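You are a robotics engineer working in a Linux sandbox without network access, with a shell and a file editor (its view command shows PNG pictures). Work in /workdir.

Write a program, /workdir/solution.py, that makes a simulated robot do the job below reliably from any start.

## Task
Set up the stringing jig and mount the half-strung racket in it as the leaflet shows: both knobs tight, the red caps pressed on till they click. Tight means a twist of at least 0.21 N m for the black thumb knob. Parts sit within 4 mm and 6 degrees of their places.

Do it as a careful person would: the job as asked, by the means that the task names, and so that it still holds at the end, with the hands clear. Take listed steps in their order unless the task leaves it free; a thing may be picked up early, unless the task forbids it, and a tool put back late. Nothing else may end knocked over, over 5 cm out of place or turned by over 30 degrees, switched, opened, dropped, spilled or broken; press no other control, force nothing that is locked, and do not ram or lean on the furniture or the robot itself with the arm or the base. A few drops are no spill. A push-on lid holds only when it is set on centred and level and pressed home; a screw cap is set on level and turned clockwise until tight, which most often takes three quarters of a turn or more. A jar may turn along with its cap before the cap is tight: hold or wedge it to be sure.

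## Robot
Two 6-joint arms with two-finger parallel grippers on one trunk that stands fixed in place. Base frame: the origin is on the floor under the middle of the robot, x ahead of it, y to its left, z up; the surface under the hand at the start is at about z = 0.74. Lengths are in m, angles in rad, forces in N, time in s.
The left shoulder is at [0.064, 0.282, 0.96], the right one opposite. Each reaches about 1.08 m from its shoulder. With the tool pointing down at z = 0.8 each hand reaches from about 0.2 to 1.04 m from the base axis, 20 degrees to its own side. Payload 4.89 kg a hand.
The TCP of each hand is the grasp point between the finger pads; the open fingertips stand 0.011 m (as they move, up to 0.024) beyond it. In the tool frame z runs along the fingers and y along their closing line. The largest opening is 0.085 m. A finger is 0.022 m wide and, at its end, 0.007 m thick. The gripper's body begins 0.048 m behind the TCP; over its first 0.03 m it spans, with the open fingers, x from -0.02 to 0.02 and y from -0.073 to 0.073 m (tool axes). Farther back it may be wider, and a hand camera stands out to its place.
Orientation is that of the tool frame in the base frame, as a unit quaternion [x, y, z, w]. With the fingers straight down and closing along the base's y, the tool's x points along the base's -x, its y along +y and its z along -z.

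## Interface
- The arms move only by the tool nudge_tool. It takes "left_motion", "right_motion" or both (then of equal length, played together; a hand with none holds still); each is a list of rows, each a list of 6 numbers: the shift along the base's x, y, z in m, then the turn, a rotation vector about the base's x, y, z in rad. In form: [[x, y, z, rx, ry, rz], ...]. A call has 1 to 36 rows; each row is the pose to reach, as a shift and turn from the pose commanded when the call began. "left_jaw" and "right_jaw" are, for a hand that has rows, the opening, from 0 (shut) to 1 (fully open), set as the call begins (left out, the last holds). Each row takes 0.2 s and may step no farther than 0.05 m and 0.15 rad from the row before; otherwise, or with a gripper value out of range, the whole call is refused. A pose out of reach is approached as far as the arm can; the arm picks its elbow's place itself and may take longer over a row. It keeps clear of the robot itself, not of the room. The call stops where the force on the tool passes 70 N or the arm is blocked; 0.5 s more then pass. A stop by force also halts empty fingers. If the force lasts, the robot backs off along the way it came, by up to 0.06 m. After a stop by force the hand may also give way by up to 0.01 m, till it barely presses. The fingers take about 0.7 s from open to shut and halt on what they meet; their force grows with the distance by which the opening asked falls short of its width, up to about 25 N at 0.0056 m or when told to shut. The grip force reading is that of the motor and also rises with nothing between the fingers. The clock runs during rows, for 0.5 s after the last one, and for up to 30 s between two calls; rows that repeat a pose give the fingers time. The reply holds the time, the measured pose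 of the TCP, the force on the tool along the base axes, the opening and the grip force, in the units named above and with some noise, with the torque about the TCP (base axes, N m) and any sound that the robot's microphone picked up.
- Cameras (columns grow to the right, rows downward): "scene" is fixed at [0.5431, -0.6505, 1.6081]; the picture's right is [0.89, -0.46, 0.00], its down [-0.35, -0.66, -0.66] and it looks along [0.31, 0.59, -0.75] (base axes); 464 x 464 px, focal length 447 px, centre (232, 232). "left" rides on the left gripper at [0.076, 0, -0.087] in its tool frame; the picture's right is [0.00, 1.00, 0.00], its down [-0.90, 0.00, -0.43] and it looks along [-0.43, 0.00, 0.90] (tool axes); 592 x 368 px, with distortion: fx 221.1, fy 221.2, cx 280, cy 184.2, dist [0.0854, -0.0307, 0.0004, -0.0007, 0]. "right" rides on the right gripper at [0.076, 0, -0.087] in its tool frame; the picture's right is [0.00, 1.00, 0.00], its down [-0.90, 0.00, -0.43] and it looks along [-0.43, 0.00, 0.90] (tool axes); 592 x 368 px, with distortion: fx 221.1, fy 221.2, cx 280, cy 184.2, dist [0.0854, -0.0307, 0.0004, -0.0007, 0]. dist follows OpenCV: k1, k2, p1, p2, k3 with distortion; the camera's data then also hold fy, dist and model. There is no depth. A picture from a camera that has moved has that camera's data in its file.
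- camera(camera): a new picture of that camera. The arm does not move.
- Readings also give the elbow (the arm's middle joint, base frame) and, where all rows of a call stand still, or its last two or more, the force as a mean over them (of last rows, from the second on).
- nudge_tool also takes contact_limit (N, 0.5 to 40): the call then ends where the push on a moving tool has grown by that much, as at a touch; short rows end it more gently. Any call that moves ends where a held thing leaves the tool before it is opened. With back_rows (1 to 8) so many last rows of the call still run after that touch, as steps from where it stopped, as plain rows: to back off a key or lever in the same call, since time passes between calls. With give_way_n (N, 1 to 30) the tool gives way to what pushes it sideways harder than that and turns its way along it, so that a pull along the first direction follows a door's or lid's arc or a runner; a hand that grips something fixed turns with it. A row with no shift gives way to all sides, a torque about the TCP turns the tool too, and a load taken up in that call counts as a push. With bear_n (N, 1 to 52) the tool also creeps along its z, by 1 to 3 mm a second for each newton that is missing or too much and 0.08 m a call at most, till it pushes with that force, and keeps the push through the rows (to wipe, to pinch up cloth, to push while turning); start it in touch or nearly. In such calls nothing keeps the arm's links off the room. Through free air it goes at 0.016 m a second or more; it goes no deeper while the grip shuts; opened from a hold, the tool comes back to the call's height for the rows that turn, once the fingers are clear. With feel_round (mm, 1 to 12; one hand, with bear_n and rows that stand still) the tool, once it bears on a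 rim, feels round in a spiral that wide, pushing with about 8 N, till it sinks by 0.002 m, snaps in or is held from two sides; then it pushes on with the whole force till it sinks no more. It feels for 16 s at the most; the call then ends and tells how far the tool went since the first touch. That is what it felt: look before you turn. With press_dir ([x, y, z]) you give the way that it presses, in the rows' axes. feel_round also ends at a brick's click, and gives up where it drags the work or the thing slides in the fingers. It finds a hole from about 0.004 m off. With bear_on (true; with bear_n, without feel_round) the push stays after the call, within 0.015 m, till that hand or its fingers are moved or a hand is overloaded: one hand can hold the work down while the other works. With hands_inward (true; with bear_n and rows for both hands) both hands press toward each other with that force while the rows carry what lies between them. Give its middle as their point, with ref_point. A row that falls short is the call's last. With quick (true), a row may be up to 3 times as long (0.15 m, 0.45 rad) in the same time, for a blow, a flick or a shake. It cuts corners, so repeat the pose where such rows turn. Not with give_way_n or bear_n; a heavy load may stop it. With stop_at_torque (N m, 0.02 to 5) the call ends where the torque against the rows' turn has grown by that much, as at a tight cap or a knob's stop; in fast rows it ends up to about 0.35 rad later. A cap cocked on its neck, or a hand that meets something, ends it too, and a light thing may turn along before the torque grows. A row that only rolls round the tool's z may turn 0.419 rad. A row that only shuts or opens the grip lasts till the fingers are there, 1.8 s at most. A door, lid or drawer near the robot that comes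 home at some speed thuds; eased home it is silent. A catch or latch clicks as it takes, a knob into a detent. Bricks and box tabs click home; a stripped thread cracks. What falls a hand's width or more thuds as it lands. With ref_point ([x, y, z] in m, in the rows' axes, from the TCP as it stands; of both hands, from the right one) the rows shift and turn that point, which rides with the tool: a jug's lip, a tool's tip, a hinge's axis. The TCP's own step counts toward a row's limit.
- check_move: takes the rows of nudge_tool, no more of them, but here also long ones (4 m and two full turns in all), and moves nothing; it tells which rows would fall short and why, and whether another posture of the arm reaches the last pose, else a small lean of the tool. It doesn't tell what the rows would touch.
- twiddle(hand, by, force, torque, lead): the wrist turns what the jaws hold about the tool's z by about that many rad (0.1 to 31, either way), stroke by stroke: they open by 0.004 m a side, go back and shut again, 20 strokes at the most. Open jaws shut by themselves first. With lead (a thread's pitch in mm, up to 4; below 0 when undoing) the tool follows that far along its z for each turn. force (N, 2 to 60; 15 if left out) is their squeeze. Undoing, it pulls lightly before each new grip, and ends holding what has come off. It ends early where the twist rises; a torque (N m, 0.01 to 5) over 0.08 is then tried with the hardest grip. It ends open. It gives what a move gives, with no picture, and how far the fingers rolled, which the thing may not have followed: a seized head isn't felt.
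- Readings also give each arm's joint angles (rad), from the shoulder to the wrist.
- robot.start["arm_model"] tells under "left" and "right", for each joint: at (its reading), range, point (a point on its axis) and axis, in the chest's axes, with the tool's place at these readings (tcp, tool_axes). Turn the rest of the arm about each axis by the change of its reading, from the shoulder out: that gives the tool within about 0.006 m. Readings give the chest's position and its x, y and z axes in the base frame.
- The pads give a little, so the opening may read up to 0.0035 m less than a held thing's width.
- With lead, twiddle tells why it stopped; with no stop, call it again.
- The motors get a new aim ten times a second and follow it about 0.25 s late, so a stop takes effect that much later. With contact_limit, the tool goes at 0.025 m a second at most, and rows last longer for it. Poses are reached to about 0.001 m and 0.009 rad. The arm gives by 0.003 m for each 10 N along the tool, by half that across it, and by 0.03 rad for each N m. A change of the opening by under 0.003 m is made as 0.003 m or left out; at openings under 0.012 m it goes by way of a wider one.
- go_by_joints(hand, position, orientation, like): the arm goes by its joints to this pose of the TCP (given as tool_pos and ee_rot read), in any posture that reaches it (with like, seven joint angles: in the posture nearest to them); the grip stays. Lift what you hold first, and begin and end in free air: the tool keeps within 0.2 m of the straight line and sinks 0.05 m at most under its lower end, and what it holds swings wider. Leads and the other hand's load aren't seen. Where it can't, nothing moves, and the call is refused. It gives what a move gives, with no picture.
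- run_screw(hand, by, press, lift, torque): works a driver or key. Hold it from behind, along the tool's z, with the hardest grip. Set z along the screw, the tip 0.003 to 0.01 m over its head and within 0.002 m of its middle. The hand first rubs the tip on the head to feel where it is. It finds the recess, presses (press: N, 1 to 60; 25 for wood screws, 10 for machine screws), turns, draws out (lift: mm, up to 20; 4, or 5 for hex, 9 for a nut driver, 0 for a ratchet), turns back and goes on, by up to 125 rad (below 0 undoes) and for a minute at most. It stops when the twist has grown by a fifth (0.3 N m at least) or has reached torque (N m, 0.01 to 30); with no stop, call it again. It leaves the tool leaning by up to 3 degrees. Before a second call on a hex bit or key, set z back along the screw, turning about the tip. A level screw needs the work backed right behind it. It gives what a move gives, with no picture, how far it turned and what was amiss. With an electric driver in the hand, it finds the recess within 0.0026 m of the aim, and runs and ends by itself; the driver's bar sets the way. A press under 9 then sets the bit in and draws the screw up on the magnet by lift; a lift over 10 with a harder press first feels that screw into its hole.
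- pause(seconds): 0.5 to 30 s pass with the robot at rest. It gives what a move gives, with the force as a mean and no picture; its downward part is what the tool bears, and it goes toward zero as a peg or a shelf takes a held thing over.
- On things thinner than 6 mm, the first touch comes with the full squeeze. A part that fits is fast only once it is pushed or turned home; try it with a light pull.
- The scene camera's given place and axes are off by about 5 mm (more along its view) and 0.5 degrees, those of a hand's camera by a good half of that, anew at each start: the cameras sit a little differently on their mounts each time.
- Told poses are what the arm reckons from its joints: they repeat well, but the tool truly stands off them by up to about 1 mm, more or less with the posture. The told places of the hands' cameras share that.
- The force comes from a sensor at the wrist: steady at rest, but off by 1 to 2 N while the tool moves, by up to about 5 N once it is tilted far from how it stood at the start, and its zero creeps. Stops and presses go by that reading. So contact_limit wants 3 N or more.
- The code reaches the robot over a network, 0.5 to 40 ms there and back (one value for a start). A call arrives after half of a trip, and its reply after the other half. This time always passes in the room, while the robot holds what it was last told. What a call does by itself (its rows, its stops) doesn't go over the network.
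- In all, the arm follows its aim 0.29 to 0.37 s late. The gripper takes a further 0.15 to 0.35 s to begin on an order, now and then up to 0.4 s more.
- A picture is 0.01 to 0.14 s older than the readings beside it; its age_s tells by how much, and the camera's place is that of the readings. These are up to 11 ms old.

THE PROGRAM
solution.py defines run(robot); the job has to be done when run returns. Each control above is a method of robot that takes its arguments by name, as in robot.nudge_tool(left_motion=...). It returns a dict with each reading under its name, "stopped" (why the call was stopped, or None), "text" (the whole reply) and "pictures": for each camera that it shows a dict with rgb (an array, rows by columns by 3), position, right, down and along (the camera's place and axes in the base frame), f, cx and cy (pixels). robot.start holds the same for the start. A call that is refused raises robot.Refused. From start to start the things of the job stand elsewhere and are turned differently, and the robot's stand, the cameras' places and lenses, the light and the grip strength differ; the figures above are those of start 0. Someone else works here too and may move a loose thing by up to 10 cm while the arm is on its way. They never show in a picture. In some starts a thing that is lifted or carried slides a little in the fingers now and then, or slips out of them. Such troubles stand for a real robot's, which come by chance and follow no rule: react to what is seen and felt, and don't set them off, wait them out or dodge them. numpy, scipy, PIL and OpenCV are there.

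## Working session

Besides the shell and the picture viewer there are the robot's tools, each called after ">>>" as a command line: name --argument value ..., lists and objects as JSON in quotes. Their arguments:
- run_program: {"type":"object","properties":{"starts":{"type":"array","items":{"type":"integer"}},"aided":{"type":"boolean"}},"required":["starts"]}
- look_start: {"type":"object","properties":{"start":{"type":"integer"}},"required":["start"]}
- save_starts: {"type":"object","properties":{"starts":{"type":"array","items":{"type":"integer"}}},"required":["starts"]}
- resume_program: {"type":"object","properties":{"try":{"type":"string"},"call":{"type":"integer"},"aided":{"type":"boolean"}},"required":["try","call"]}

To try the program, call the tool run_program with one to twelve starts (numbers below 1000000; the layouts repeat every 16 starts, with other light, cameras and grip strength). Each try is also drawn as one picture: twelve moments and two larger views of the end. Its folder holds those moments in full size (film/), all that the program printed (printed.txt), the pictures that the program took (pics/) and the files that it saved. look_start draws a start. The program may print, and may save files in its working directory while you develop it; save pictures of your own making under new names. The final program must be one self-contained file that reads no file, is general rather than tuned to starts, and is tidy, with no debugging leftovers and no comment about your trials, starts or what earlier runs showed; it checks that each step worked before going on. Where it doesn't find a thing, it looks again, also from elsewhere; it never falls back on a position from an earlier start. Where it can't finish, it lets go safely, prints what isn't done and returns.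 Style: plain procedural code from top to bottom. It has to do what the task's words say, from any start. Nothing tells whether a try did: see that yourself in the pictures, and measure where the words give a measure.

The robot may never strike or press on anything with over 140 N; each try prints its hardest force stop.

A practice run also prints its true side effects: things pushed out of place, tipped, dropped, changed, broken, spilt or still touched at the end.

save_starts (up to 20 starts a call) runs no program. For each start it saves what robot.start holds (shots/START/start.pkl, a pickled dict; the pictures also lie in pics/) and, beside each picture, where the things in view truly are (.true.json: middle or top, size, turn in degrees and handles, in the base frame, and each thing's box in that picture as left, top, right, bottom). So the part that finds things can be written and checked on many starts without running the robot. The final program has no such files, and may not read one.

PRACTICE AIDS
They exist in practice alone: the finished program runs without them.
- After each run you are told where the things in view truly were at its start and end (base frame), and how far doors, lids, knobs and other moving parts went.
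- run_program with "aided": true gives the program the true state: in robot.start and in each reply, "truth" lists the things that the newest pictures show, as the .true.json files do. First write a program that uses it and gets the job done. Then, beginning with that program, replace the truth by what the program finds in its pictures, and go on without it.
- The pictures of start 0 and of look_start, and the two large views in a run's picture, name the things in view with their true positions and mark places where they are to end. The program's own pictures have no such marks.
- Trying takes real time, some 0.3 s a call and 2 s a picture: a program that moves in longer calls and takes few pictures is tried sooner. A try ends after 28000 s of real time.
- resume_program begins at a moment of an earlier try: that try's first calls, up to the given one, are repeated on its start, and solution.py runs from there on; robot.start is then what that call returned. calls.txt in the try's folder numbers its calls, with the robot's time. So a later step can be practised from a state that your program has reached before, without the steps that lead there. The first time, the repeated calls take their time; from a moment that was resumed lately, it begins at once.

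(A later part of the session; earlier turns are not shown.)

```bash
cd /workdir && cat src/c_find.py
```

```text
# ---------------------------------------------------------------- finding things

FREE_PLAY = (0.01, 0.01, 0.006, 15, 15, 15)
FLAT_PLAY = (0.01, 0.01, 0, 0, 0, 10)
RACKET_PLAY = (0.0002, 0.01, 0.01, 2, 0.02, 0.02)
SURE = 0.28
AWL_TIP = TABLE + BOARD + 0.004
ROOM = dict(front=0.0, wall=9.0)
PLATE_TINT = (-0.01, 0.075)


def facing(shots, point, most=4):
    """The nearest pictures that show this point."""
    shots = [shot for shot in shots if shows(shot, point)]
    return sorted(shots, key=lambda shot: np.linalg.norm(shot["pos"] - point))[:most]


def resting(kind, spot, rot, floor=TABLE):
    """A thing turned like this, with its middle over the spot, on the floor."""
    thing = make_thing(kind, (0, 0, 0), rot)
    thing["pos"] = np.array([*(spot[:2] - middle_of(thing)[:2]), floor - lowest(thing)])
    return thing


def find_jig(shots):
    guesses = [make_thing("jig", (0.85, 0.05, TABLE), yaw(angle)) for angle in range(-12, 13, 2)]
    guess = scan(guesses, shift_grid(0.13, 0.25, 0.006), shots, [], 5)[0]
    jig = fit(guess, shots, [], FLAT_PLAY, reaches=(8, 6, 4, 3, 2))
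    return jig if likeness(jig, shots, []) > 0.2 else None


def calibrate(jig, shots):
    """Learn from several views of the jig how one hand's camera sits; gives the jig as that hand sees it."""
    mount, jig = MOUNT[shots[0]["hand"]], dict(jig)
    stiffness = np.diag(np.array([0.01, 0.01, 0.03] + [0.004] * 3 + [0.008] * 3) ** -2)
    for reach in (10, 8, 6, 5, 4, 3, 2, 2, 1.5, 1.5):
        rows = []
        for shot in shots:
            eye, axes = viewpoint(shot)
            points, pull, offset, clear, length = match_edges(jig, shot, [], reach)
            rows.append(np.column_stack([pull[:, :2], np.cross(points - jig["pos"], pull)[:, 2], -pull @ axes,
                                         -np.cross(points - eye, pull) @ axes, offset, clear ** 2 * length]))
        rows = np.vstack(rows)
        step = robust_step(rows[:, :9], rows[:, 9], rows[:, 10], stiffness, np.r_[0, 0, 0, mount], reach / 3)
        jig["pos"], jig["rot"] = jig["pos"] + [*step[:2], 0], turn(UP * step[2]) @ jig["rot"]
        mount += step[3:]
    plate = to_base(jig, shift_grid(0.08, 0.13, 0.01, [PLATE]))
    tints = np.vstack([sample(tint_map(shot)[0], project(shot, plate))[in_view(shot, plate)] for shot in shots])
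    CAST[shots[0]["hand"]] += np.median(tints, axis=0) - PLATE_TINT
    return jig


def find_slabs(kind, colour, height, shots):
    """Large patches of one colour, as blocks of this height on the table."""
    patch = top_view(shots, [colour_map(shot, colour) for shot in shots], TABLE + min(height, 0.02))[0] > 0.45
    patch = ndimage.binary_fill_holes(patch & on_table(GRID, 0.004))
    labels, count = ndimage.label(ndimage.binary_opening(patch, np.ones((12, 12))))
    slabs = []
    for cells in (GRID[labels == k + 1] for k in range(count)):
        middle, size, angle = cv2.minAreaRect(cells.astype(np.float32))
        if len(cells) > 500 and max(size) < 0.36:
            x, y = np.array(size) / 2 + 0.002
            shape = make_shape([block(colour, (-x, x), (-y, y), (0, height))], 0.005)
            slabs.append(make_thing(kind, (*middle, TABLE), yaw(angle), shape))
    return slabs


def find_table_ends(shots, jig):
    """Where the table gives way to warmer colours: the floor at its front, and a wall at its left."""
    warmth, count = top_view(shots, [tint_map(shot)[0] @ [1, -1] for shot in shots], TABLE)
    bare = (warmth < 0.1) & (count > 0.3)
    xs, ys = GRID[:, 0, 0], GRID[0, :, 1]
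    ROOM["front"] = xs[np.argmax(bare.sum(1) > 0.5 * (count > 0.3).sum(1) + 5)]
    beyond = (ys > jig["pos"][1] + 0.3) & (bare.sum(0) < 0.15 * (count > 0.3).sum(0) + 3)
    ROOM["wall"] = ys[beyond][0] if beyond.any() else ys[-1]


def on_table(spots, margin):
    return (spots[..., 0] > ROOM["front"] + margin) & (spots[..., 1] < ROOM["wall"] - margin)


def edge_risk(spots):
    """From 0 to 1, how readily a thing that falls at these spots would go over the table's edge."""
    return ramp(np.minimum(spots[..., 0] - ROOM["front"], ROOM["wall"] - spots[..., 1]), 0.16, 0.03)


def find_leaflet(shots, jig):
    guesses = [make_thing("leaflet", jig["pos"] + [0.23, 0, 0], yaw(angle) @ pitch(27)) for angle in range(-8, 9)]
    leaflet = scan(guesses, shift_grid(0.07, 0.16, 0.004), shots, [jig], 3)[0]
    strips = [block("any", (-0.004, 0.04), (-0.225, 0.225), (z, z + 0.03)) for z in np.arange(0, 0.29, 0.03)]
    return dict(leaflet, shape=make_shape(strips, 1))


def search_racket(shots, known, level, tips, rolls, play):
    """The best fitting racket whose orange handle lies at about this level, with its score."""
    orange = top_view(shots, [colour_map(shot, "orange") for shot in shots], level + 0.005)[0] > 0.5
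    labels, count = ndimage.label(orange)
    if not count:
        return dict(score=0)
    cells = GRID[labels == np.bincount(labels[orange]).argmax()]
    along = np.linalg.eigh(np.cov(cells.T, bias=True))[1][:, 1]
    heading = np.degrees(np.arctan2(along[1], along[0]))
    rots = [yaw(heading + flip + angle) @ pitch(tip) for flip in (0, 180) for angle in np.arange(-5, 5.1, 0.7)
            for tip in tips]
    guesses = [make_thing("racket", np.r_[cells.mean(0), level] + 0.42 * rot[:, 2], rot) for rot in rots]
    racket = scan(guesses, shift_grid(0.048, 0.008, 0.003) @ yaw(heading).T, shots, known, 3)[0]
    fits = [fit(dict(racket, rot=racket["rot"] @ yaw(roll)), shots, known, play, racket["rot"], (7, 5, 4, 3, 2, 2))
            for roll in rolls]
    return max((dict(racket, score=likeness(racket, shots, known)) for racket in fits), key=score_of)


def find_racket(shots, known):
    """The racket most likely lies flat on the table, but it may have fallen onto something."""
    best = search_racket(shots, known, TABLE + 0.0146, [90.95], [0], RACKET_PLAY)
    for lift in (0.016, 0.034, 0.052, 0.07):
        if best["score"] < 0.5:
            other = search_racket(shots, known, TABLE + lift, range(80, 100, 2), range(-30, 31, 6), FREE_PLAY)
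            best = max(best, dict(other, score=0.9 * other["score"]), key=score_of)
    return best if best["score"] > 0.25 else None


def vacant(spots, known):
    """Which spots on the table are not taken by a known thing."""
    free = on_table(spots, 0.008)
    for thing in known:
        if thing["kind"] not in ("board", "jig"):
            points = to_own(thing, np.column_stack([spots, np.full(len(spots), TABLE + 0.015)]))
            free &= distances(thing["shape"], points) > (0.02 if thing["kind"] in ("leaflet", "cloth") else 0)
    return free


def hiding(known):
    return [thing for thing in known if thing["kind"] != "board"]


def seeds(kind, shots, known):
    """Spots where the colour of this kind gathers and nothing known explains it, the likeliest first."""
    colour = PARTS[kind][1]
    layers = [colour_map(shot, colour) for shot in shots]
    if colour in GREYS:
        layers = [layer * cv2.blur(edge_maps(shot).max(0), (5, 5)) * 2 for layer, shot in zip(layers, shots)]
    best = np.zeros(GRID.shape[:2])
    for height in (0.016, 0.008 + 0.7 * SHAPES[kind]["high"][:, 2].max()):
        view = top_view(shots, layers, TABLE + height, hiding(known))[0]
        best = np.maximum(best, ndimage.gaussian_filter(view, 2.5) - 0.5 * ndimage.gaussian_filter(view, 8))
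    peaks = (best == ndimage.maximum_filter(best, 7)) & (best > 0.06)
    spots = GRID[peaks][np.argsort(-best[peaks])]
    return spots[vacant(spots, known)]


def upright_postures(kind):
    return [yaw(spin) for spin in (range(0, 180, 12) if kind == "clamp" else [0])]


def odd_postures(kind):
    """Tipped over an edge, lying, or on its head."""
    if kind == "clamp":
        return ([rot @ yaw(way) @ pitch(16) @ yaw(-way) for rot in upright_postures(kind) for way in range(0, 360, 60)]
                + [yaw(way) @ pitch(97) @ yaw(spin) for way in range(0, 360, 12) for spin in (0, 90)])
    return ([yaw(way) @ pitch(tip) for tip in (12, 22) for way in range(0, 360, 45)]
            + [yaw(way) @ pitch(90) for way in range(0, 360, 12)] + [pitch(180)])


def stand_of(awl):
    return make_thing("awl stand", (*awl["pos"][:2], TABLE + BOARD))


def squared(thing):
    """The thing standing or lying flat on what is under it, if it nearly does so already."""
    kind, bottom = thing["kind"], lowest(thing)
    tips = np.array([0, 180] if kind == "clamp" else [0, 87 if kind == "shaft rest" else 90, 180])
    tip = tips[abs(tips - lean(thing)).argmin()]
    floors = TABLE + np.array([0, BOARD, PLATE])
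    floor, slack = (AWL_TIP, 0.012) if kind == "awl" and not tip else (floors[abs(floors - bottom).argmin()], 0.006)
    if abs(lean(thing) - tip) > 12 or abs(floor - bottom) > slack:
        return None
    rot = turn(unit(np.cross(thing["rot"][:, 2], UP) + 1e-9) * np.radians(lean(thing) - tip)) @ thing["rot"]
    return dict(thing, **resting(kind, middle_of(thing), rot, floor), square=True)


def hiding_for(thing, known):
    """What may hide this thing: the known things, and round an upright awl its own stand."""
    if thing["kind"] != "awl" or lean(thing) > 12:
        return hiding(known)
    return [other for other in hiding(known) if other["kind"] != "awl stand"] + [stand_of(thing)]


def scored(thing, shots, known):
    """The thing with its likeness as its score, less for a posture that is unlikely."""
    odds = (0.7 if lean(thing) > 135 else 1) * ramp(lowest(thing), TABLE - 0.012, TABLE - 0.002)
    if not thing["square"]:
        points = to_base(thing, thing["shape"]["points"])
        propped = any(distances(other["shape"], to_own(other, points)).min() < 0.006 for other in known)
        odds *= 0.92 if propped else 0.75
    return dict(thing, score=odds * likeness(thing, shots, hiding_for(thing, known)))


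def settle(thing, shots, known):
    """Fit a loose part freely, then set it square on what is under it if the pictures bear that out as well."""
    thing = scored(dict(fit(thing, shots, hiding_for(thing, known), FREE_PLAY), square=False), shots, known)
    square = squared(thing)
    if square is None:
        return thing
    share = 0.7 if thing["kind"] == "awl" else 0.85 if angle_between(square["rot"][:, 2], thing["rot"][:, 2]) < 4 else 1
    square = scored(fit(square, shots, hiding_for(square, known), FLAT_PLAY), shots, known)
    return square if square["score"] > share * thing["score"] else thing


def score_of(thing):
    return thing["score"]


def beyond_doubt(thing):
    return thing["score"] > PARTS[thing["kind"]][2]


def overlaps(thing, known):
    inner = to_base(thing, (thing["shape"]["low"] + thing["shape"]["high"]) / 2)
    inner = np.vstack([inner, middle_of(thing)])
    return any(distances(other["shape"], to_own(other, inner)).min() < 0 for other in hiding(known))


def search(kind, spots, rots, tries, shots, known):
    """The best fitting parts of this kind round the spots, in one of these postures, each tried on two floors."""
    guesses = [resting(kind, spot, rot, AWL_TIP if kind == "awl" and rot[2, 2] > 0.5 else floor_at(spot, known))
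               for spot in spots for rot in rots]
    solid, found = [thing for thing in hiding(known) if thing["kind"] != "jig"], []
    for guess in scan(guesses, shift_grid(0.024, 0.024, 0.003, (0, BOARD)), shots, solid, 2)[:3 * tries]:
        middle, views = middle_of(guess), facing(shots, middle_of(guess))
        twin = any(np.linalg.norm(middle - middle_of(thing)) < 0.012 and beyond_doubt(thing) for thing in found)
        if views and not twin and len(found) < tries:
            found.append(settle(guess, views, known))
            if not beyond_doubt(found[-1]) and found[-1]["score"] > 0.15:
                sight = middle - np.mean([shot["pos"] for shot in views], axis=0)
                step = BOARD * (1 if lowest(guess) < TABLE + BOARD / 2 else -1) * sight / sight[2]
                found[-1] = max(found[-1], settle(dict(guess, pos=guess["pos"] + step), views, known), key=score_of)
    return [thing for thing in found if thing["score"] > SURE and on_table(middle_of(thing), 0)]


def floor_at(spot, known):
    """The height of the jig's plate if the spot is on it, else that of the table."""
    jig = next(thing for thing in known if thing["kind"] == "jig")
    return TABLE + PLATE * (distances(jig["shape"], to_own(jig, np.array([[*spot, TABLE + PLATE / 2]])))[0] < 0)


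def best_apart(things, wanted, known):
    chosen = []
    for thing in sorted(things, key=score_of, reverse=True):
        if sum(other["kind"] == thing["kind"] for other in chosen) < wanted[thing["kind"]]:
            if not overlaps(thing, known + chosen):
                chosen.append(thing)
    return chosen


def find_parts(wanted, shots, known):
    """So many parts of each kind as are wanted, apart from the known things; fewer if there are none."""
    candidates, good = [], []
    for odd in (False, True):
        for kind, count in wanted.items():
            def short():
                return count - sum(thing["kind"] == kind for thing in good)

            spots = seeds(kind, shots, known + good) if short() else []
            if odd:
                doubtful = [middle_of(thing)[:2] for thing in best_apart(candidates, wanted, known)
                            if thing["kind"] == kind and not beyond_doubt(thing)]
                batches = [([spot], rots, tries, facing(shots, np.r_[spot, TABLE + 0.025]))
                           for spot in doubtful + list(spots[:short() + 4])
                           for rots, tries in ((upright_postures(kind), 1), (odd_postures(kind), 3))]
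            else:
                spots = spots[:80 if PARTS[kind][1] in GREYS else count + 3]
                batches = [(spots, upright_postures(kind), count + 3, shots)]
            for batch in batches:
                if short() and len(batch[0]):
                    candidates += search(kind, *batch, known + good)
                    good = [thing for thing in best_apart(candidates, wanted, known) if beyond_doubt(thing)]
    return best_apart(candidates, wanted, known)
```

```bash
cd /workdir && cat src/d_plan.py
```

```text
# ---------------------------------------------------------------- planning grips

HANDS = ("left", "right")
DOWN = np.diag([-1.0, 1.0, -1.0])
SHOULDER = {"left": np.array([0.06, 0.42, 0.96]), "right": np.array([0.06, -0.42, 0.96])}
OUTWARD = {"left": 1, "right": -1}
REACH = 0.806
ROLL_LIMIT = 2.95
TRAVEL = TABLE + 0.128
GAP = 0.004
MARGINS = (0.0015, 0.003, 0.005, 0.008, 0.012)
CROWDING = (np.inf, 2.0, 0.9, 0.3, 0.1, 0.0)
REGRIP_COST = 1.2
CELL = 0.001
MAP_CORNER = np.array([0.3, -0.75])
MAP_SIZE = (1000, 1600)

# For each kind: the width gripped, and three heights above its foot: where the fingertips pass its axis in
# a deep and in a shallow grip from above, and where the middle of the pads lies in a grip from the side.
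GRIPS = {"end post": (0.04, 0.039, 0.046, 0.048), "side post": (0.028, 0.028, 0.04, 0.042),
         "shaft rest": (0.03, 0.042, 0.048, 0.05), "clamp": (0.014, 0.033, 0.042, 0.044),
         "disc": (0.042, 0.002, 0.0045, 0.012), "knob": (0.032, 0.009, 0.014, 0.017),
         "cap": (0.03, 0.0065, 0.011, 0.0145), "awl": (0.015, 0.06, 0.07, 0.075),
         "spool": (0.048, 0.008, 0.015, 0.015), "racket": (0.0075, -0.243, -0.228, -0.243)}


def wrist(hand, pos, fingers):
    """The arm for a tool at pos that points along fingers: its two wrist joints, the forearm's end and its axis."""
    joint = pos - 0.242 * fingers
    x, y = (joint[..., k] - SHOULDER[hand][k] for k in (0, 1))
    heading = np.arctan2(y, x) + OUTWARD[hand] * np.arcsin(np.minimum(1, 0.134 / np.hypot(x, y)))
    across = np.stack([-np.sin(heading), np.cos(heading), 0 * heading], -1)
    axis = unit(np.cross(fingers, across))
    return joint, joint - 0.1 * axis, joint - 0.1 * axis + 0.134 * OUTWARD[hand] * across, axis


def roll_of(hand, pos, rot):
    axis = wrist(hand, pos, rot[..., 2])[3]
    return np.arctan2((axis * rot[..., 1]).sum(-1), -(axis * rot[..., 0]).sum(-1))


def with_roll(hand, pos, fingers, roll):
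    axis = wrist(hand, pos, fingers)[3]
    x = np.sin(roll) * np.cross(axis, fingers) - np.cos(roll) * axis
    return np.column_stack([x, np.cross(fingers, x), fingers])


def stretch(hand, pos, rot):
    """How far the arm is stretched at these poses; 9 where the wrist or the wall forbids a pose."""
    joint, inner, forearm, _ = wrist(hand, pos, rot[..., 2])
    sideways = abs((unit(forearm - inner) * rot[..., 2]).sum(-1))
    allowed = ((abs(roll_of(hand, pos, rot)) < ROLL_LIMIT) & (sideways < 0.85)
               & (np.maximum(forearm, joint + 0.02)[..., 1] < ROOM["wall"] - 0.055))
    return np.where(allowed, np.linalg.norm(forearm - SHOULDER[hand], axis=-1), 9)


def skin(solids, gap):
    """Points all over the surface of these solids."""
    points = []
    for is_round, _, low, high in solids:
        if is_round:
            points += [ring(UP * z, high[0], gap)[0] for z in np.arange(low[2], high[2] + gap, 2 * gap)]
        else:
            ticks = [np.linspace(a, b, int(np.ceil((b - a) / gap)) + 1) for a, b in zip(low, high)]
            cloud = np.stack(np.meshgrid(*ticks), -1).reshape(-1, 3)
            points.append(cloud[((cloud == low) | (cloud == high)).any(1)])
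    return np.vstack(points)


BODY_SKIN = skin(HAND_BODY, 0.008)
BALL = unit(np.vstack([ring(UP * z, 1, 0.3)[0] for z in (0, -0.5, -1.2, -4)]))


@functools.cache
def finger_skin(width):
    """Points on the fingers, opened to pass a thing of this width and shut on it."""
    fingers = finger_solids(min(width + 2 * GAP, WIDEST))
    return np.vstack([skin(fingers[:4] + finger_solids(width)[:2], 0.004), skin(fingers[4:], 0.007)])


def arm_skin(hand, pos, rot):
    """Points on the hand's body, the wrist and the lower end of the forearm."""
    joint, inner, forearm, _ = wrist(hand, pos, rot[:, 2])
    half = (SHOULDER[hand] - forearm) / 2
    to_elbow = unit(half + UP * np.sqrt(max(0.408 ** 2 - half @ half, 0)))
    return np.vstack([BODY_SKIN @ rot.T + pos] + [point + 0.062 * BALL for point in (joint, inner, (inner + forearm) / 2)]
                     + [forearm + along * to_elbow + 0.055 * BALL for along in (0, 0.07, 0.14, 0.21)])


def way_out(rot):
    """The steepest way up on which the pads slide along the thing between them."""
    return unit(UP - rot[2, 1] * rot[:, 1])


def height_maps(things):
    """The height of the table and of these things, once for each of the MARGINS kept round them."""
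    flat, tall = np.full(MAP_SIZE, TABLE, np.float32), np.zeros(MAP_SIZE, np.float32)
    flat[:max(0, int((ROOM["front"] - 0.015 - MAP_CORNER[0]) / CELL))] = TABLE - 0.05
    solids = [(to_base(thing, corners), thing["kind"]) for thing in things for corners in thing["shape"]["corners"]]
    for corners, kind in sorted(solids, key=lambda solid: solid[0][:, 2].max()):
        top = corners[:, 2].max()
        cells = np.round((corners[:, :2] - MAP_CORNER) / CELL).astype(np.int32)[:, ::-1]
        is_flat = kind in ("board", "jig") and top < TABLE + PLATE + 0.002
        cv2.fillConvexPoly(flat if is_flat else tall, cv2.convexHull(cells.copy()), float(top))
    tall[:, int((min(ROOM["wall"], 0.84) - 0.005 - MAP_CORNER[1]) / CELL):] = 2
    flat = cv2.dilate(flat, np.ones((5, 5))) + 0.0008
    discs = [cv2.getStructuringElement(cv2.MORPH_ELLIPSE, (2 * round(margin / CELL) + 1,) * 2) for margin in MARGINS]
    return np.array([np.maximum(flat, cv2.dilate(tall, disc) + margin) for disc, margin in zip(discs, MARGINS)])


def heights_under(maps, points):
    x, y = np.clip((points[:, :2] - MAP_CORNER) / CELL + 0.5, 0, np.array(MAP_SIZE) - 1).astype(int).T
    return maps[..., x, y]


def crowding(maps, points):
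    """The cost of how close these points come to anything, all the way straight up."""
    return CROWDING[(heights_under(maps, points) <= points[:, 2]).all(1).sum()]


@functools.cache
def grips_for(kind):
    """Ways to hold this kind, with the tool's poses in the part's own frame: by grip, then by turn about its axis."""
    width, deep, shallow, middle = GRIPS[kind]
    if kind == "racket":
        options = [(width, height, side * tilt, [90 - 90 * side], 0.6 * (height == shallow) + ((tilt - 90) / 35) ** 2)
                   for height in (deep, shallow) for side in (1, -1) for tilt in (90, 80, 100, 70, 110)]
    else:
        faces = [(width, [90, 270]), (0.03, [0, 180])] if kind == "clamp" else [(width, range(0, 360, 10))]
        forms = [(height, tilt, extra) for height, extra in ((deep, 0), (shallow, 0.6))
                 for tilt in (0, 8, 15, 22, 30, 38, 45, -8, -15, -22, -30, -38, -45)]
        forms += [(middle, side * tilt, 0) for tilt in (55, 62, 70, 80, 90, 105, 120, 132, 144) for side in (1, -1)]
        options = [(width, height, tilt, spins, extra + (min(abs(tilt), 60) / 40) ** 2 + 0.1 * (tilt < 0))
                   for width, spins in faces for height, tilt, extra in forms]
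    grips = []
    for width, height, tilt, spins, cost in options:
        if abs(tilt) > 45:
            room = max(width / 2, 0.011 * (kind == "racket")) - 0.002 - 0.011 * abs(np.cos(np.radians(tilt)))
            crossing = (0, 0, fingertip(width) - min(0.0052, room / abs(np.sin(np.radians(tilt)))))
        else:
            crossing = (0.005 * np.clip(tilt / 15, -1, 1), 0, fingertip(width))
            height = max(height, min(height, deep) + 0.005 * np.sin(np.radians(abs(tilt))))
        rots = np.array([yaw(spin) @ pitch(-tilt) @ DOWN for spin in spins])
        grips.append(dict(width=width, height=height, tilt=tilt, cost=cost, rots=rots, places=UP * height - rots @ crossing))
    return {key: np.array([grip[key] for grip in grips]) for key in grips[0]}


def tool_for(thing, grip, way):
    grips = grips_for(thing["kind"])
    return to_base(thing, grips["places"][grip, way]), thing["rot"] @ grips["rots"][grip, way]


def efforts_at(thing):
    """By hand, grip and turn: the cost of reaching the thing, if nothing were in the way."""
    grips = grips_for(thing["kind"])
    pos, rot = tool_for(thing, slice(None), slice(None))
    slant = np.degrees(np.arccos(np.clip(-rot[..., 2, 2], -1, 1)))
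    common = grips["cost"][:, None] / 2 + 0.3 * (slant / 45) ** 2 + 5 * rot[..., 2, 1] ** 2
    for failed in thing.get("failed", []):
        common += 1.5 * ((rot * failed).sum((2, 3)) > 2.85)
    common[(slant > 82) | (abs(rot[..., 2, 1]) > 0.45)] = np.inf
    if thing.get("screwed"):
        common[grips["tilt"] != 0] = np.inf
    efforts = []
    for hand in HANDS:
        span = np.maximum(stretch(hand, pos, rot), stretch(hand, pos + UP * max(0, TRAVEL - lowest(thing)), rot) - 0.004)
        efforts.append(np.where(span > REACH, np.inf, common + 0.1 * abs(roll_of(hand, pos, rot)) + 0.3 * ramp(span, 0.77, REACH)))
    return np.array(efforts)


def way_cost(thing, hand, grip, way, maps):
    """The cost of what stands round the thing for a hand that comes down to it this way."""
    pos, rot = tool_for(thing, grip, way)
    fingers = finger_skin(grips_for(thing["kind"])["width"][grip]) @ rot.T + pos
    stations = (0, 0.015, 0.03) if abs(rot[2, 1]) > 0.04 else (0,)
    cost = crowding(maps, np.vstack([fingers + along * way_out(rot) for along in stations]))
    return cost if cost == np.inf else max(cost, crowding(maps, arm_skin(hand, pos, rot)))


def best_way(thing, side, grip, efforts, maps):
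    """The cost and the turn of the best way to the thing for this hand and grip."""
    best = np.inf, 0
    for way in np.argsort(efforts[side, grip]):
        if efforts[side, grip, way] < best[0]:
            best = min(best, (efforts[side, grip, way] + way_cost(thing, HANDS[side], grip, way, maps), way))
    return best


def parking_spots(thing, maps, lying, jig):
    """Places on the bare table or a board where the thing could stand or lie for a while, well clear of all else."""
    rots = ([yaw(way) @ pitch(90) for way in range(0, 360, 60)] if lying
            else [yaw(spin) for spin in ((0, 90) if thing["kind"] == "clamp" else (0,))])
    radius = thing["shape"]["radius"] if lying else thing["shape"]["high"][:, :2].max()
    heights, square = maps[0], np.ones((2 * round((radius + 0.01) / CELL) + 1,) * 2)
    level = (cv2.dilate(heights, square) - cv2.erode(heights, square) < 0.001) & (heights < TABLE + BOARD + 0.002)
    cells = np.argwhere(level[::6, ::6]) * 6
    floors = np.where(heights[tuple(cells.T)] > TABLE + BOARD / 2, TABLE + BOARD, TABLE)
    spots = np.column_stack([cells * CELL + MAP_CORNER, floors])
    across, along, _ = to_own(jig, spots).T
    spots = spots[on_table(spots, 0.08 if lying else 0.045) & (across < 0.14) & (along > -0.55)
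                  & ((abs(across) > 0.07) | (along > 0))]
    chosen = []
    while len(spots):
        chosen.append(spots[0])
        spots = spots[np.linalg.norm(spots - spots[0], axis=1) > (0.09 if lying else 0.045)]
    return [resting(thing["kind"], spot, rot, spot[2]) for spot in chosen for rot in rots]


def cheapest_route(costs, tolls):
    """costs holds, by place and hold, what it takes to get there. The first place is the start, the second the
    goal; at the others the hold may be changed, for a toll. Gives the total and the (place, hold) pairs passed."""
    ahead, stages = costs[1], []
    for _ in range(2):
        onward = costs + ahead
        by_way_of = costs + (onward.min(1) + tolls)[:, None]
        stages.insert(0, (by_way_of.min(0) < ahead, by_way_of.argmin(0), onward.argmin(1)))
        ahead = np.minimum(ahead, by_way_of.min(0))
    route = [(0, (costs[0] + ahead).argmin())]
    for pays, spot, new_hold in stages:
        hold = route[-1][1]
        if pays[hold]:
            route += [(spot[hold], hold), (spot[hold], new_hold[spot[hold]])]
    return (costs[0] + ahead).min(), route + [(1, route[-1][1])]


def plan_by(places, maps):
    """The first carry on the best route from the first of these places to the second."""
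    efforts = [efforts_at(place) for place in places]
    costs = np.array([effort.min(2).ravel() for effort in efforts])
    spots = np.array([place["pos"] for place in places])
    tolls = REGRIP_COST + 0.5 * np.linalg.norm(spots - spots[0], axis=1) + 0.7 * edge_risk(spots)
    tolls[:2] = np.inf
    ways, count = {}, efforts[0].shape[1]
    while True:
        total, route = cheapest_route(costs, tolls)
        unchecked = [stop for stop in route if stop not in ways]
        if total == np.inf:
            return dict(cost=total)
        if not unchecked:
            side, grip = divmod(route[0][1], count)
            return dict(cost=total, hand=HANDS[side], grip=grip, thing=places[0], start=ways[route[0]],
                        goal=places[route[1][0]], end=ways[route[1]])
        for place, hold in unchecked:
            costs[place, hold], ways[place, hold] = best_way(places[place], *divmod(hold, count), efforts[place], maps)


def cost_of(plan):
    return plan["cost"]


def plan_move(thing, goal, things):
    """The first carry on the thing's way to the goal: straight there, or to a place where it is gripped anew."""
    maps = height_maps([other for other in things if other is not thing])
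    plan = plan_by([thing, goal], maps)
    if plan["cost"] > REGRIP_COST + 0.6 and thing["kind"] != "racket":
        postures = [False] * (thing["kind"] != "awl") + [True] * int(lean(thing) > 45 and thing["kind"] != "clamp")
        plan = plan_by([thing, goal] + [spot for lying in postures for spot in parking_spots(thing, maps, lying, things[0])],
                       maps)
    return plan


def plan_aside(blocker, thing, things):
    """A carry that takes the blocker well away from the thing."""
    maps = height_maps([other for other in things if other is not blocker])
    spots = [spot for spot in parking_spots(blocker, maps, blocker["kind"] == "awl" or 45 < lean(blocker) < 135, things[0])
             if np.linalg.norm(middle_of(spot) - middle_of(thing)) > 0.16]
    spots.sort(key=lambda spot: np.linalg.norm(spot["pos"] - blocker["pos"]) + spot["pos"][0] + 0.4 * edge_risk(spot["pos"]))
    return min([plan_by([blocker, spot], maps) for spot in spots[:24]], key=cost_of, default=dict(cost=np.inf))


def plan_step(loose, seat, things):
    """The next carry that gets one of the loose parts nearer to the seat, or clears the way to one of them."""
    best = min((plan_move(thing, seat, things) for thing in loose), key=cost_of)
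    for thing in loose if best["cost"] > 2.4 else []:
        def gap(other):
            return distances(thing["shape"], to_own(thing, middle_of(other)[None]))[0]

        near = sorted((other for other in things if other["kind"] in PARTS and "seat" not in other
                       and other is not thing and gap(other) < 0.13), key=gap)[:4]
        for blockers in [[other] for other in near] + [near[:count] for count in range(2, len(near) + 1)]:
            if len(blockers) == 1 or best["cost"] > 9:
                rest = [other for other in things if not any(other is blocker for blocker in blockers)]
                onward = plan_move(thing, seat, rest)["cost"] + len(blockers)
                for blocker in blockers if onward < best["cost"] else []:
                    aside = plan_aside(blocker, thing, things)
                    best = min(best, dict(aside, cost=aside["cost"] + onward), key=cost_of)
    return best
```

```bash
cd /workdir && cat src/f_job.py
```

```text
# ---------------------------------------------------------------- keeping track of the table

# Points to look at, from the middle of the jig, each with the turn of the camera.
JIG_VIEWS = {"right": [(0, -0.1, -70), (-0.03, -0.03, 0), (0, -0.08, 80)],
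             "left": [(-0.05, 0.11, 70), (-0.03, 0.05, 0), (-0.01, 0.11, -80)]}
NEAR_VIEWS = {"right": [(0.06, -0.27, 0), (0.05, -0.46, 0), (-0.09, -0.46, 0), (-0.21, -0.42, 0), (-0.21, -0.24, 0),
                        (-0.08, -0.25, 0)],
              "left": [(0, 0.3, 0), (-0.18, 0.12, 0), (-0.18, 0.33, 0)]}
FAR_VIEWS = [(0, 0.5, 0), (0.17, 0.5, 0), (0.17, 0.3, 0)]
ROUND_VIEWS = [(-0.06, -0.06, -40), (0.05, -0.06, 40), (0.05, 0.06, -40), (-0.06, 0.06, 40)]
SHOWN = 0.36


def survey():
    """Find the jig, the room's limits and all the parts."""
    jig = find_jig([snap(hand) for hand in HANDS])
    for hand in HANDS:
        jig = jig or find_jig(look(hand, SHOULDER[hand] * [0, 0.3, 0] + [0.8, 0, TABLE], 0, 0.3))
    if jig is None:
        return False
    shots = []
    for hand in JIG_VIEWS:
        views = look_round(hand, jig["pos"], JIG_VIEWS[hand])
        if not views:
            return False
        jig = calibrate(find_jig(views) or jig, views)
        THINGS[:] = [jig, find_leaflet(shots + views, jig)]
        shots += views + look_round(hand, jig["pos"], NEAR_VIEWS[hand])
    find_table_ends(shots, jig)
    shots += look_round("left", jig["pos"], FAR_VIEWS)
    find_table_ends(shots, jig)
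    THINGS.extend(find_slabs("board", "wood", BOARD, shots) + find_slabs("cloth", "blue", 0.06, shots))
    take_stock(shots)
    if missing():
        hunt()
    return True


def missing():
    counts = {kind: count - len(of_kind(kind)) for kind, (count, *_) in dict(PARTS, racket=[1]).items()}
    return {kind: count for kind, count in counts.items() if count > 0}


def take_stock(shots):
    """Add what is missing and can be found in these pictures."""
    wanted = missing()
    if wanted.pop("racket", 0):
        THINGS.extend(filter(None, [find_racket(shots, hiding(THINGS))]))
    THINGS.extend(find_parts(wanted, shots, THINGS))
    if not of_kind("awl stand"):
        THINGS.extend([stand_of(awl) for awl in of_kind("awl") if lean(awl) < 12])


def hunt(point=None):
    """Look for what is missing: round this point first, where more may have moved, then all over the table."""
    if point is not None:
        shots = look_round(nearer_hand(point), point, ROUND_VIEWS)
        forget(*gone_near(point, shots))
        take_stock(shots)
    if missing():
        centre, jitter = of_kind("jig")[0]["pos"], np.random.uniform(-0.03, 0.03, 3)
        take_stock([shot for hand in HANDS for shot in look_round(
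            hand, centre + jitter, JIG_VIEWS[hand] + NEAR_VIEWS[hand] + FAR_VIEWS * (hand == "left"))])


def refit(thing, shots):
    """The thing as these pictures show it, near where it was."""
    known = all_but(thing)
    if thing["kind"] == "racket":
        return fit(thing, shots, hiding(known), RACKET_PLAY, thing["rot"])
    seen = settle(thing, shots, known)
    if thing.get("square"):
        same = scored(fit(thing, shots, hiding_for(thing, known), FLAT_PLAY), shots, known)
        return same if same["score"] > 0.75 * seen["score"] else seen
    return seen


def sighting(thing, shots, known):
    """1 if the pictures show the thing at its pose, -1 if they show that place without it, 0 if they cannot tell."""
    score, views = edge_likeness(thing, shots, hiding_for(thing, known))
    return int(views > 0.35) if score > SHOWN else -int(views > 0.6)


def gone_near(point, shots, *left_out):
    """The loose parts round the point that are no longer where they were."""
    near = [thing for thing in all_but(*left_out) if thing["kind"] in PARTS and "seat" not in thing
            and np.linalg.norm(middle_of(thing) - point) < 0.17]
    return [thing for thing in near if sighting(thing, shots, all_but(thing)) < 0
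            and sighting(refit(thing, shots), shots, all_but(thing)) < 0]


def track(thing, shots):
    """Bring the thing's pose up to date. If it or a part near it has gone, look for that and give False."""
    seen, middle = refit(thing, shots), middle_of(thing)
    verdict = sighting(seen, shots[-1:], all_but(thing))
    if verdict > 0:
        thing.update(seen)
    gone = [thing] if verdict < 0 else gone_near(middle, shots[-1:], thing)
    if gone:
        forget(*gone)
        hunt(middle_of(gone[0]))
    return not gone


# ---------------------------------------------------------------- taking a part

def pick(plan):
    """Look at the part afresh and grip it. False if things are not as planned."""
    hand, thing, grip, way = plan["hand"], plan["thing"], plan["grip"], plan["start"]
    width = grips_for(thing["kind"])["width"][grip]
    pos, rot = tool_for(thing, grip, way)
    spin = np.degrees(np.arctan2(-rot[1, 0], -rot[0, 0]))
    shots = [] if thing.get("square") else look(hand, middle_of(thing), spin - 80 * np.sign(spin), 0.15)
    thing["failed"] = thing.get("failed", []) + [rot]
    if not travel(hand, pos, rot, **jaw(hand, width + 2 * GAP)):
        return False
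    maps = height_maps(all_but(thing))
    planned = way_cost(thing, hand, grip, way, maps)
    for _ in range(2):
        shots.append(snap(hand))
        if not track(thing, shots) or way_cost(thing, hand, grip, way, maps) > max(2 * planned, 1):
            thing["failed"].pop()
            return False
        pos, rot = tool_for(thing, grip, way)
        above = pos + way_out(rot) * max(0.03, highest(thing) + 0.036 - pos[2])
        if not follow(hand, [(np.r_[above[:2], max(above[2], height(hand))], rot), (above, rot)], 0.03, 1):
            return False
    follow(hand, [(pos, rot)], 0.005, contact_limit=5)
    if np.linalg.norm(tool(hand)[0] - pos) > 0.0025:
        return False
    stand_still(hand, 4, **jaw(hand, 0))
    if not -0.0045 < opening(hand) - width < 0.002:
        stand_still(hand, 4, **jaw(hand, max(opening(hand), width) + 2 * GAP))
        return False
    forget(thing)
    note_held(hand, dict(thing, width=width, pads=UP * grips_for(thing["kind"])["height"][grip]))
    HELD[hand]["pos"][1] -= to_base(HELD[hand], HELD[hand]["pads"])[1]
    return True


def holds(hand):
    return opening(hand) > 0.6 * HELD[hand]["width"]


def check_load(hand, shot):
    """See how far the part has slid down between the fingers. Gives it as it is now."""
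    pos, rot = tool(hand)
    thing = carried(hand, pos, rot)
    axes = np.column_stack([unit(np.cross(rot[:, 1], UP)), rot[:, 1], way_out(rot)])
    slides, play = (0, 0.005, 0.01), (0.0003, 0.0003, 0.004, 0.5, 1, 0.5)
    if thing["kind"] == "racket":
        slides, play = (0,), (0.001, 0.0003, 0.001, 0.5, 2, 0.3)
    best = dict(thing, score=0)
    for slide in slides:
        guess = dict(thing, pos=thing["pos"] - slide * axes[:, 2])
        seen = fit(guess, [shot], [], play, axes, (7, 5, 3, 2, 1.5), to_base(thing, thing["pads"]))
        seen["score"] = edge_likeness(seen, [shot], [])[0] * (0.9 if slide else 1)
        best = max(best, seen, key=score_of)
    note_held(hand, best)
    return best


def let_go(hand):
    stand_still(hand, 4, **jaw(hand, max(opening(hand) + GAP, HELD[hand]["width"] + 2 * GAP)))
    HELD[hand] = None
    rise(hand)


# ---------------------------------------------------------------- setting a part in its place

# The leaflet's steps: each part's kind and where its foot belongs on the jig.
STEPS = ([("end post", *rod, PLATE) for rod in RODS[::-1]] + [("side post", *pin, PLATE) for pin in SIDE_PINS]
         + [("shaft rest", *REST_PIN, PLATE)] + [("clamp", *bracket, PLATE) for bracket in BRACKETS]
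         + [("racket", 0, 0, 0.076)] + [("disc", *rod, 0.081) for rod in RODS] + [("knob", *rod, 0.0925) for rod in RODS]
         + [("cap", *pin, 0.081) for pin in SIDE_PINS] + [("awl", *AWL_HOLDER, 0.02), ("spool", *SPOOL_PIN, PLATE)])
# How far each kind goes down from its first touch with its pin, rod or bracket, and how much of that is not free.
DEPTHS = {"end post": 0.089, "side post": 0.02, "shaft rest": 0.02, "clamp": 0.006, "racket": 0.029, "disc": 0.024,
          "knob": 0.0115, "cap": 0.014, "awl": 0.046, "spool": 0.032}
TIGHT = {"knob": 0.005, "cap": 0.003}
KNOB_TORQUE = 0.3


def seat_of(step):
    jig = of_kind("jig")[0]
    rot = jig["rot"] @ (yaw(90) @ pitch(90) if step[0] == "racket" else LEVEL)
    return dict(make_thing(step[0], to_base(jig, np.array(step[1:])), rot), seat=step, screwed=step[0] == "knob")


def check_jig(shots, loads, play):
    jig = of_kind("jig")[0]
    jig.update(fit(jig, shots, hiding(all_but(jig)) + loads, (play, play, 0, 0, 0, 150 * play),
                   reaches=(5, 4, 3, 2, 1.5, 1.5)))
    for thing in THINGS:
        if "seat" in thing:
            thing.update(seat_of(thing["seat"]))


def tool_at(hand, goal, rot):
    """The pose of the tool, turned nearly like rot, that puts the held thing on the goal."""
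    held = HELD[hand]
    rot = Rotation.align_vectors(goal["rot"][:, 2], rot @ held["rot"][:, 2])[0].as_matrix() @ rot
    if goal["kind"] in ("clamp", "racket"):
        x, y, _ = rot @ held["rot"][:, 0] @ goal["rot"]
        rot = turn(-np.arctan(y / x) * goal["rot"][:, 2]) @ rot
    return goal["pos"] - rot @ held["pos"], rot


def hover(hand, goal, rot):
    """Bring the part just over its goal, aiming by two pictures. Gives the tool's place with the part at the goal."""
    depth = DEPTHS[goal["kind"]] if "seat" in goal else 0
    if not carry(hand, *tool_at(hand, goal, rot)):
        return None
    for play in (0.002, 0.0007):
        shot = snap(hand)
        load = check_load(hand, shot)
        if "seat" in goal:
            check_jig([shot], [load], play)
            goal.update(seat_of(goal["seat"]))
        pos, rot = tool_at(hand, goal, rot)
        level = max(height(hand), pos[2] + depth + 0.008)
        if not follow(hand, [(np.r_[pos[:2], level], rot), (pos + UP * (depth + 0.008), rot)], 0.02) or not holds(hand):
            return None
    return pos


def hop_in(hand, rim):
    """Tap round about with the tip of the awl till it passes the rim. Rubbing would swing it in the fingers."""
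    (x, y, _), rot = tool(hand)
    across = unit(rot[:2, 1])
    taps = sorted(((0.0016 * (i + j % 2 / 2), 0.0014 * j) for i in range(-3, 4) for j in range(-2, 3)),
                  key=lambda tap: np.hypot(tap[0], 1.7 * tap[1]))
    for forward, sideways in taps[1:22]:
        spot = [x, y] + forward * across[::-1] * [1, -1] + sideways * across
        top = height(hand) + 0.004
        follow(hand, [(np.r_[tool(hand)[0][:2], top], rot), (np.r_[spot, top], rot)], 0.002, 1)
        if lower(hand, rim - 0.006, 3, 0.0015) or not holds(hand):
            return


def sink(hand, kind, level):
    """Lower the part as far as it goes freely, feeling for the way in where it bears. Tells whether it is down."""
    rim, level = level + DEPTHS[kind], level + TIGHT.get(kind, 0)
    slack = min(0.005, (rim - level) / 2)
    free = lower(hand, rim - 0.005, 3 if kind == "awl" else 4, 0.0015)
    for attempt in range(3):
        if free:
            lower(hand, level - 0.004, 6, 0.003)
        before = height(hand)
        if before < level + slack or attempt == 2 or not holds(hand):
            break
        if kind == "awl":
            hop_in(hand, rim)
        else:
            stand_still(hand, 3, bear_n=9, feel_round=3, press_dir=[0, 0, -1])
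        free = height(hand) > level + slack / 2
        if height(hand) > before - 0.001:
            break
    return holds(hand) and height(hand) < level + slack


def press_home(hand, clicks):
    """Press the held cap down, harder each time, till one more click has been heard than this many."""
    for force in (14, 19, 25, 32):
        if ROBOT["clicks"] == clicks and holds(hand):
            stand_still(hand, 5, bear_n=force, press_dir=[0, 0, -1])
    return ROBOT["clicks"] > clicks


def tighten(hand):
    """Screw the held knob down till it stands the torque."""
    return any("torque asked for" in (call("twiddle", hand=hand, by=20, force=20, torque=KNOB_TORQUE, lead=1.0) or "")
               for _ in range(6))


def insert(hand, goal, rot):
    """Put the held part in its seat, aiming anew if it does not go in."""
    kind, clicks = goal["kind"], ROBOT["clicks"]
    for _ in range(3):
        pos = hover(hand, goal, rot) if holds(hand) else None
        if pos is not None and sink(hand, kind, pos[2]):
            if kind == "knob":
                goal["loose"] = not tighten(hand)
            if kind != "cap" or press_home(hand, clicks):
                return True
    return False


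def set_down(hand, goal, rot):
    for _ in range(2):
        pos = hover(hand, goal, rot) if holds(hand) else None
        if pos is not None:
            lower(hand, pos[2] - 0.006, 3, 0.002)
            return holds(hand)
    return False


def is_seated(thing, shots):
    known = all_but(thing)
    return any(sighting(fit(thing, [shot], hiding(known), (0.001, 0.001, 0.001, 1, 1, 1)), [shot], known) > 0
               for shot in shots)


def confirm(thing, shots):
    """See that a part is in its seat. If it shows up elsewhere instead, it counts as loose again."""
    middle, thing["unseen"] = middle_of(thing), False
    if is_seated(thing, shots):
        return
    shots = look_round(nearer_hand(middle), middle, ROUND_VIEWS)
    if is_seated(thing, shots):
        return
    forget(thing)
    before = list(THINGS)
    take_stock(shots)
    hunt()
    found = [other for other in all_but(*before) if other["kind"] == thing["kind"]]
    if not found or np.linalg.norm(middle_of(found[0]) - middle) < 0.004:
        THINGS[:] = all_but(*found) + [dict(thing, unseen=not found)]


def confirm_racket(racket):
    """Measure how the head lies between the posts. If it is off or rides on one, the racket counts as loose again."""
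    shots, known = look_round(nearer_hand(racket["pos"]), racket["pos"], ROUND_VIEWS), all_but(racket)
    if len(shots) < 2:
        racket["unseen"] = True
        return
    check_jig(shots, [], 0.002)
    seen = fit(racket, shots, hiding(known), (0.01, 0.01, 0.01, 3, 3, 3), reaches=(8, 6, 4, 3, 2, 2))
    off = to_base(seen, racket["shape"]["frame"]) - to_base(racket, racket["shape"]["frame"])
    if sighting(seen, shots, known) < 0:
        confirm(racket, shots)
    elif max(np.linalg.norm(off.mean(0)[:2]), off[:, 2].max() - 0.002) > 0.0027 + 0.0006 * ROBOT["reseats"]:
        ROBOT["reseats"] += 1
        THINGS[:] = known + [make_thing("racket", seen["pos"], seen["rot"])]


def put_back(hand, pos, rot):
    """Take the held part back to where the tool took it up."""
    if not any(holds(hand) and carry(hand, pos, rot) for _ in range(2)):
        return False
    lower(hand, pos[2] - 0.002, 3)
    return holds(hand)


def place(plan):
    """Take the held part to its goal and let go. If it will not go in, it is put back; if it falls, it is looked for."""
    hand, goal, taken_at = plan["hand"], plan["goal"], tool(plan["hand"])
    if not (insert if "seat" in goal else set_down)(hand, goal, tool_for(goal, plan["grip"], plan["end"])[1]):
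        goal = plan["thing"] if put_back(hand, *taken_at) else None
    if goal is None and holds(hand):
        lower(hand, TABLE, 4)
    point = tool(hand)[0]
    let_go(hand)
    if goal is None:
        hunt(point)
        return
    THINGS.append(goal)
    if goal["kind"] == "racket" and "seat" in goal:
        confirm_racket(goal)
    elif "seat" in goal:
        confirm(goal, [snap(hand)])
    else:
        goal["square"] = goal.get("square", True)
        track(goal, [snap(hand)])


# ---------------------------------------------------------------- the job

def is_done(step):
    return any(thing.get("seat") == step and not thing.get("loose") for thing in THINGS)


def do_step(step):
    for _ in range(14):
        if any(thing.get("seat") == step for thing in THINGS):
            break
        loose = [thing for thing in of_kind(step[0]) if "seat" not in thing]
        plan = plan_step(loose, seat_of(step), THINGS) if loose else None
        if plan is None or plan["cost"] == np.inf:
            forget(*loose)
            hunt(middle_of(loose[0]) if loose else None)
            ROBOT["searches"] += 1
            if ROBOT["searches"] > 4:
                break
        elif pick(plan):
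            place(plan)
    return is_done(step)


def check_all():
    centre = of_kind("jig")[0]["pos"]
    shots = look_round("left", centre, JIG_VIEWS["left"][1:])
    for thing in list(THINGS):
        if thing["kind"] in ("cap", "knob", "awl", "spool"):
            confirm(thing, shots)


def run(robot):
    ROBOT.update(controls=robot, reply=robot.start, clicks=0, searches=0, reseats=0)
    HELD.update(left=None, right=None)
    THINGS.clear()
    if survey() and all(do_step(step) for step in STEPS):
        check_all()
        all(do_step(step) for step in STEPS)
    for hand in HANDS:
        go_home(hand)
    undone = [step[0] for step in STEPS if not is_done(step)]
    unseen = [thing["kind"] for thing in THINGS if thing.get("unseen")]
    print("Not done: " + ", ".join(undone) if undone else "Done: every part is in its place.")
    if unseen:
        print("Felt to be in place, but not confirmed by sight: " + ", ".join(unseen))
```

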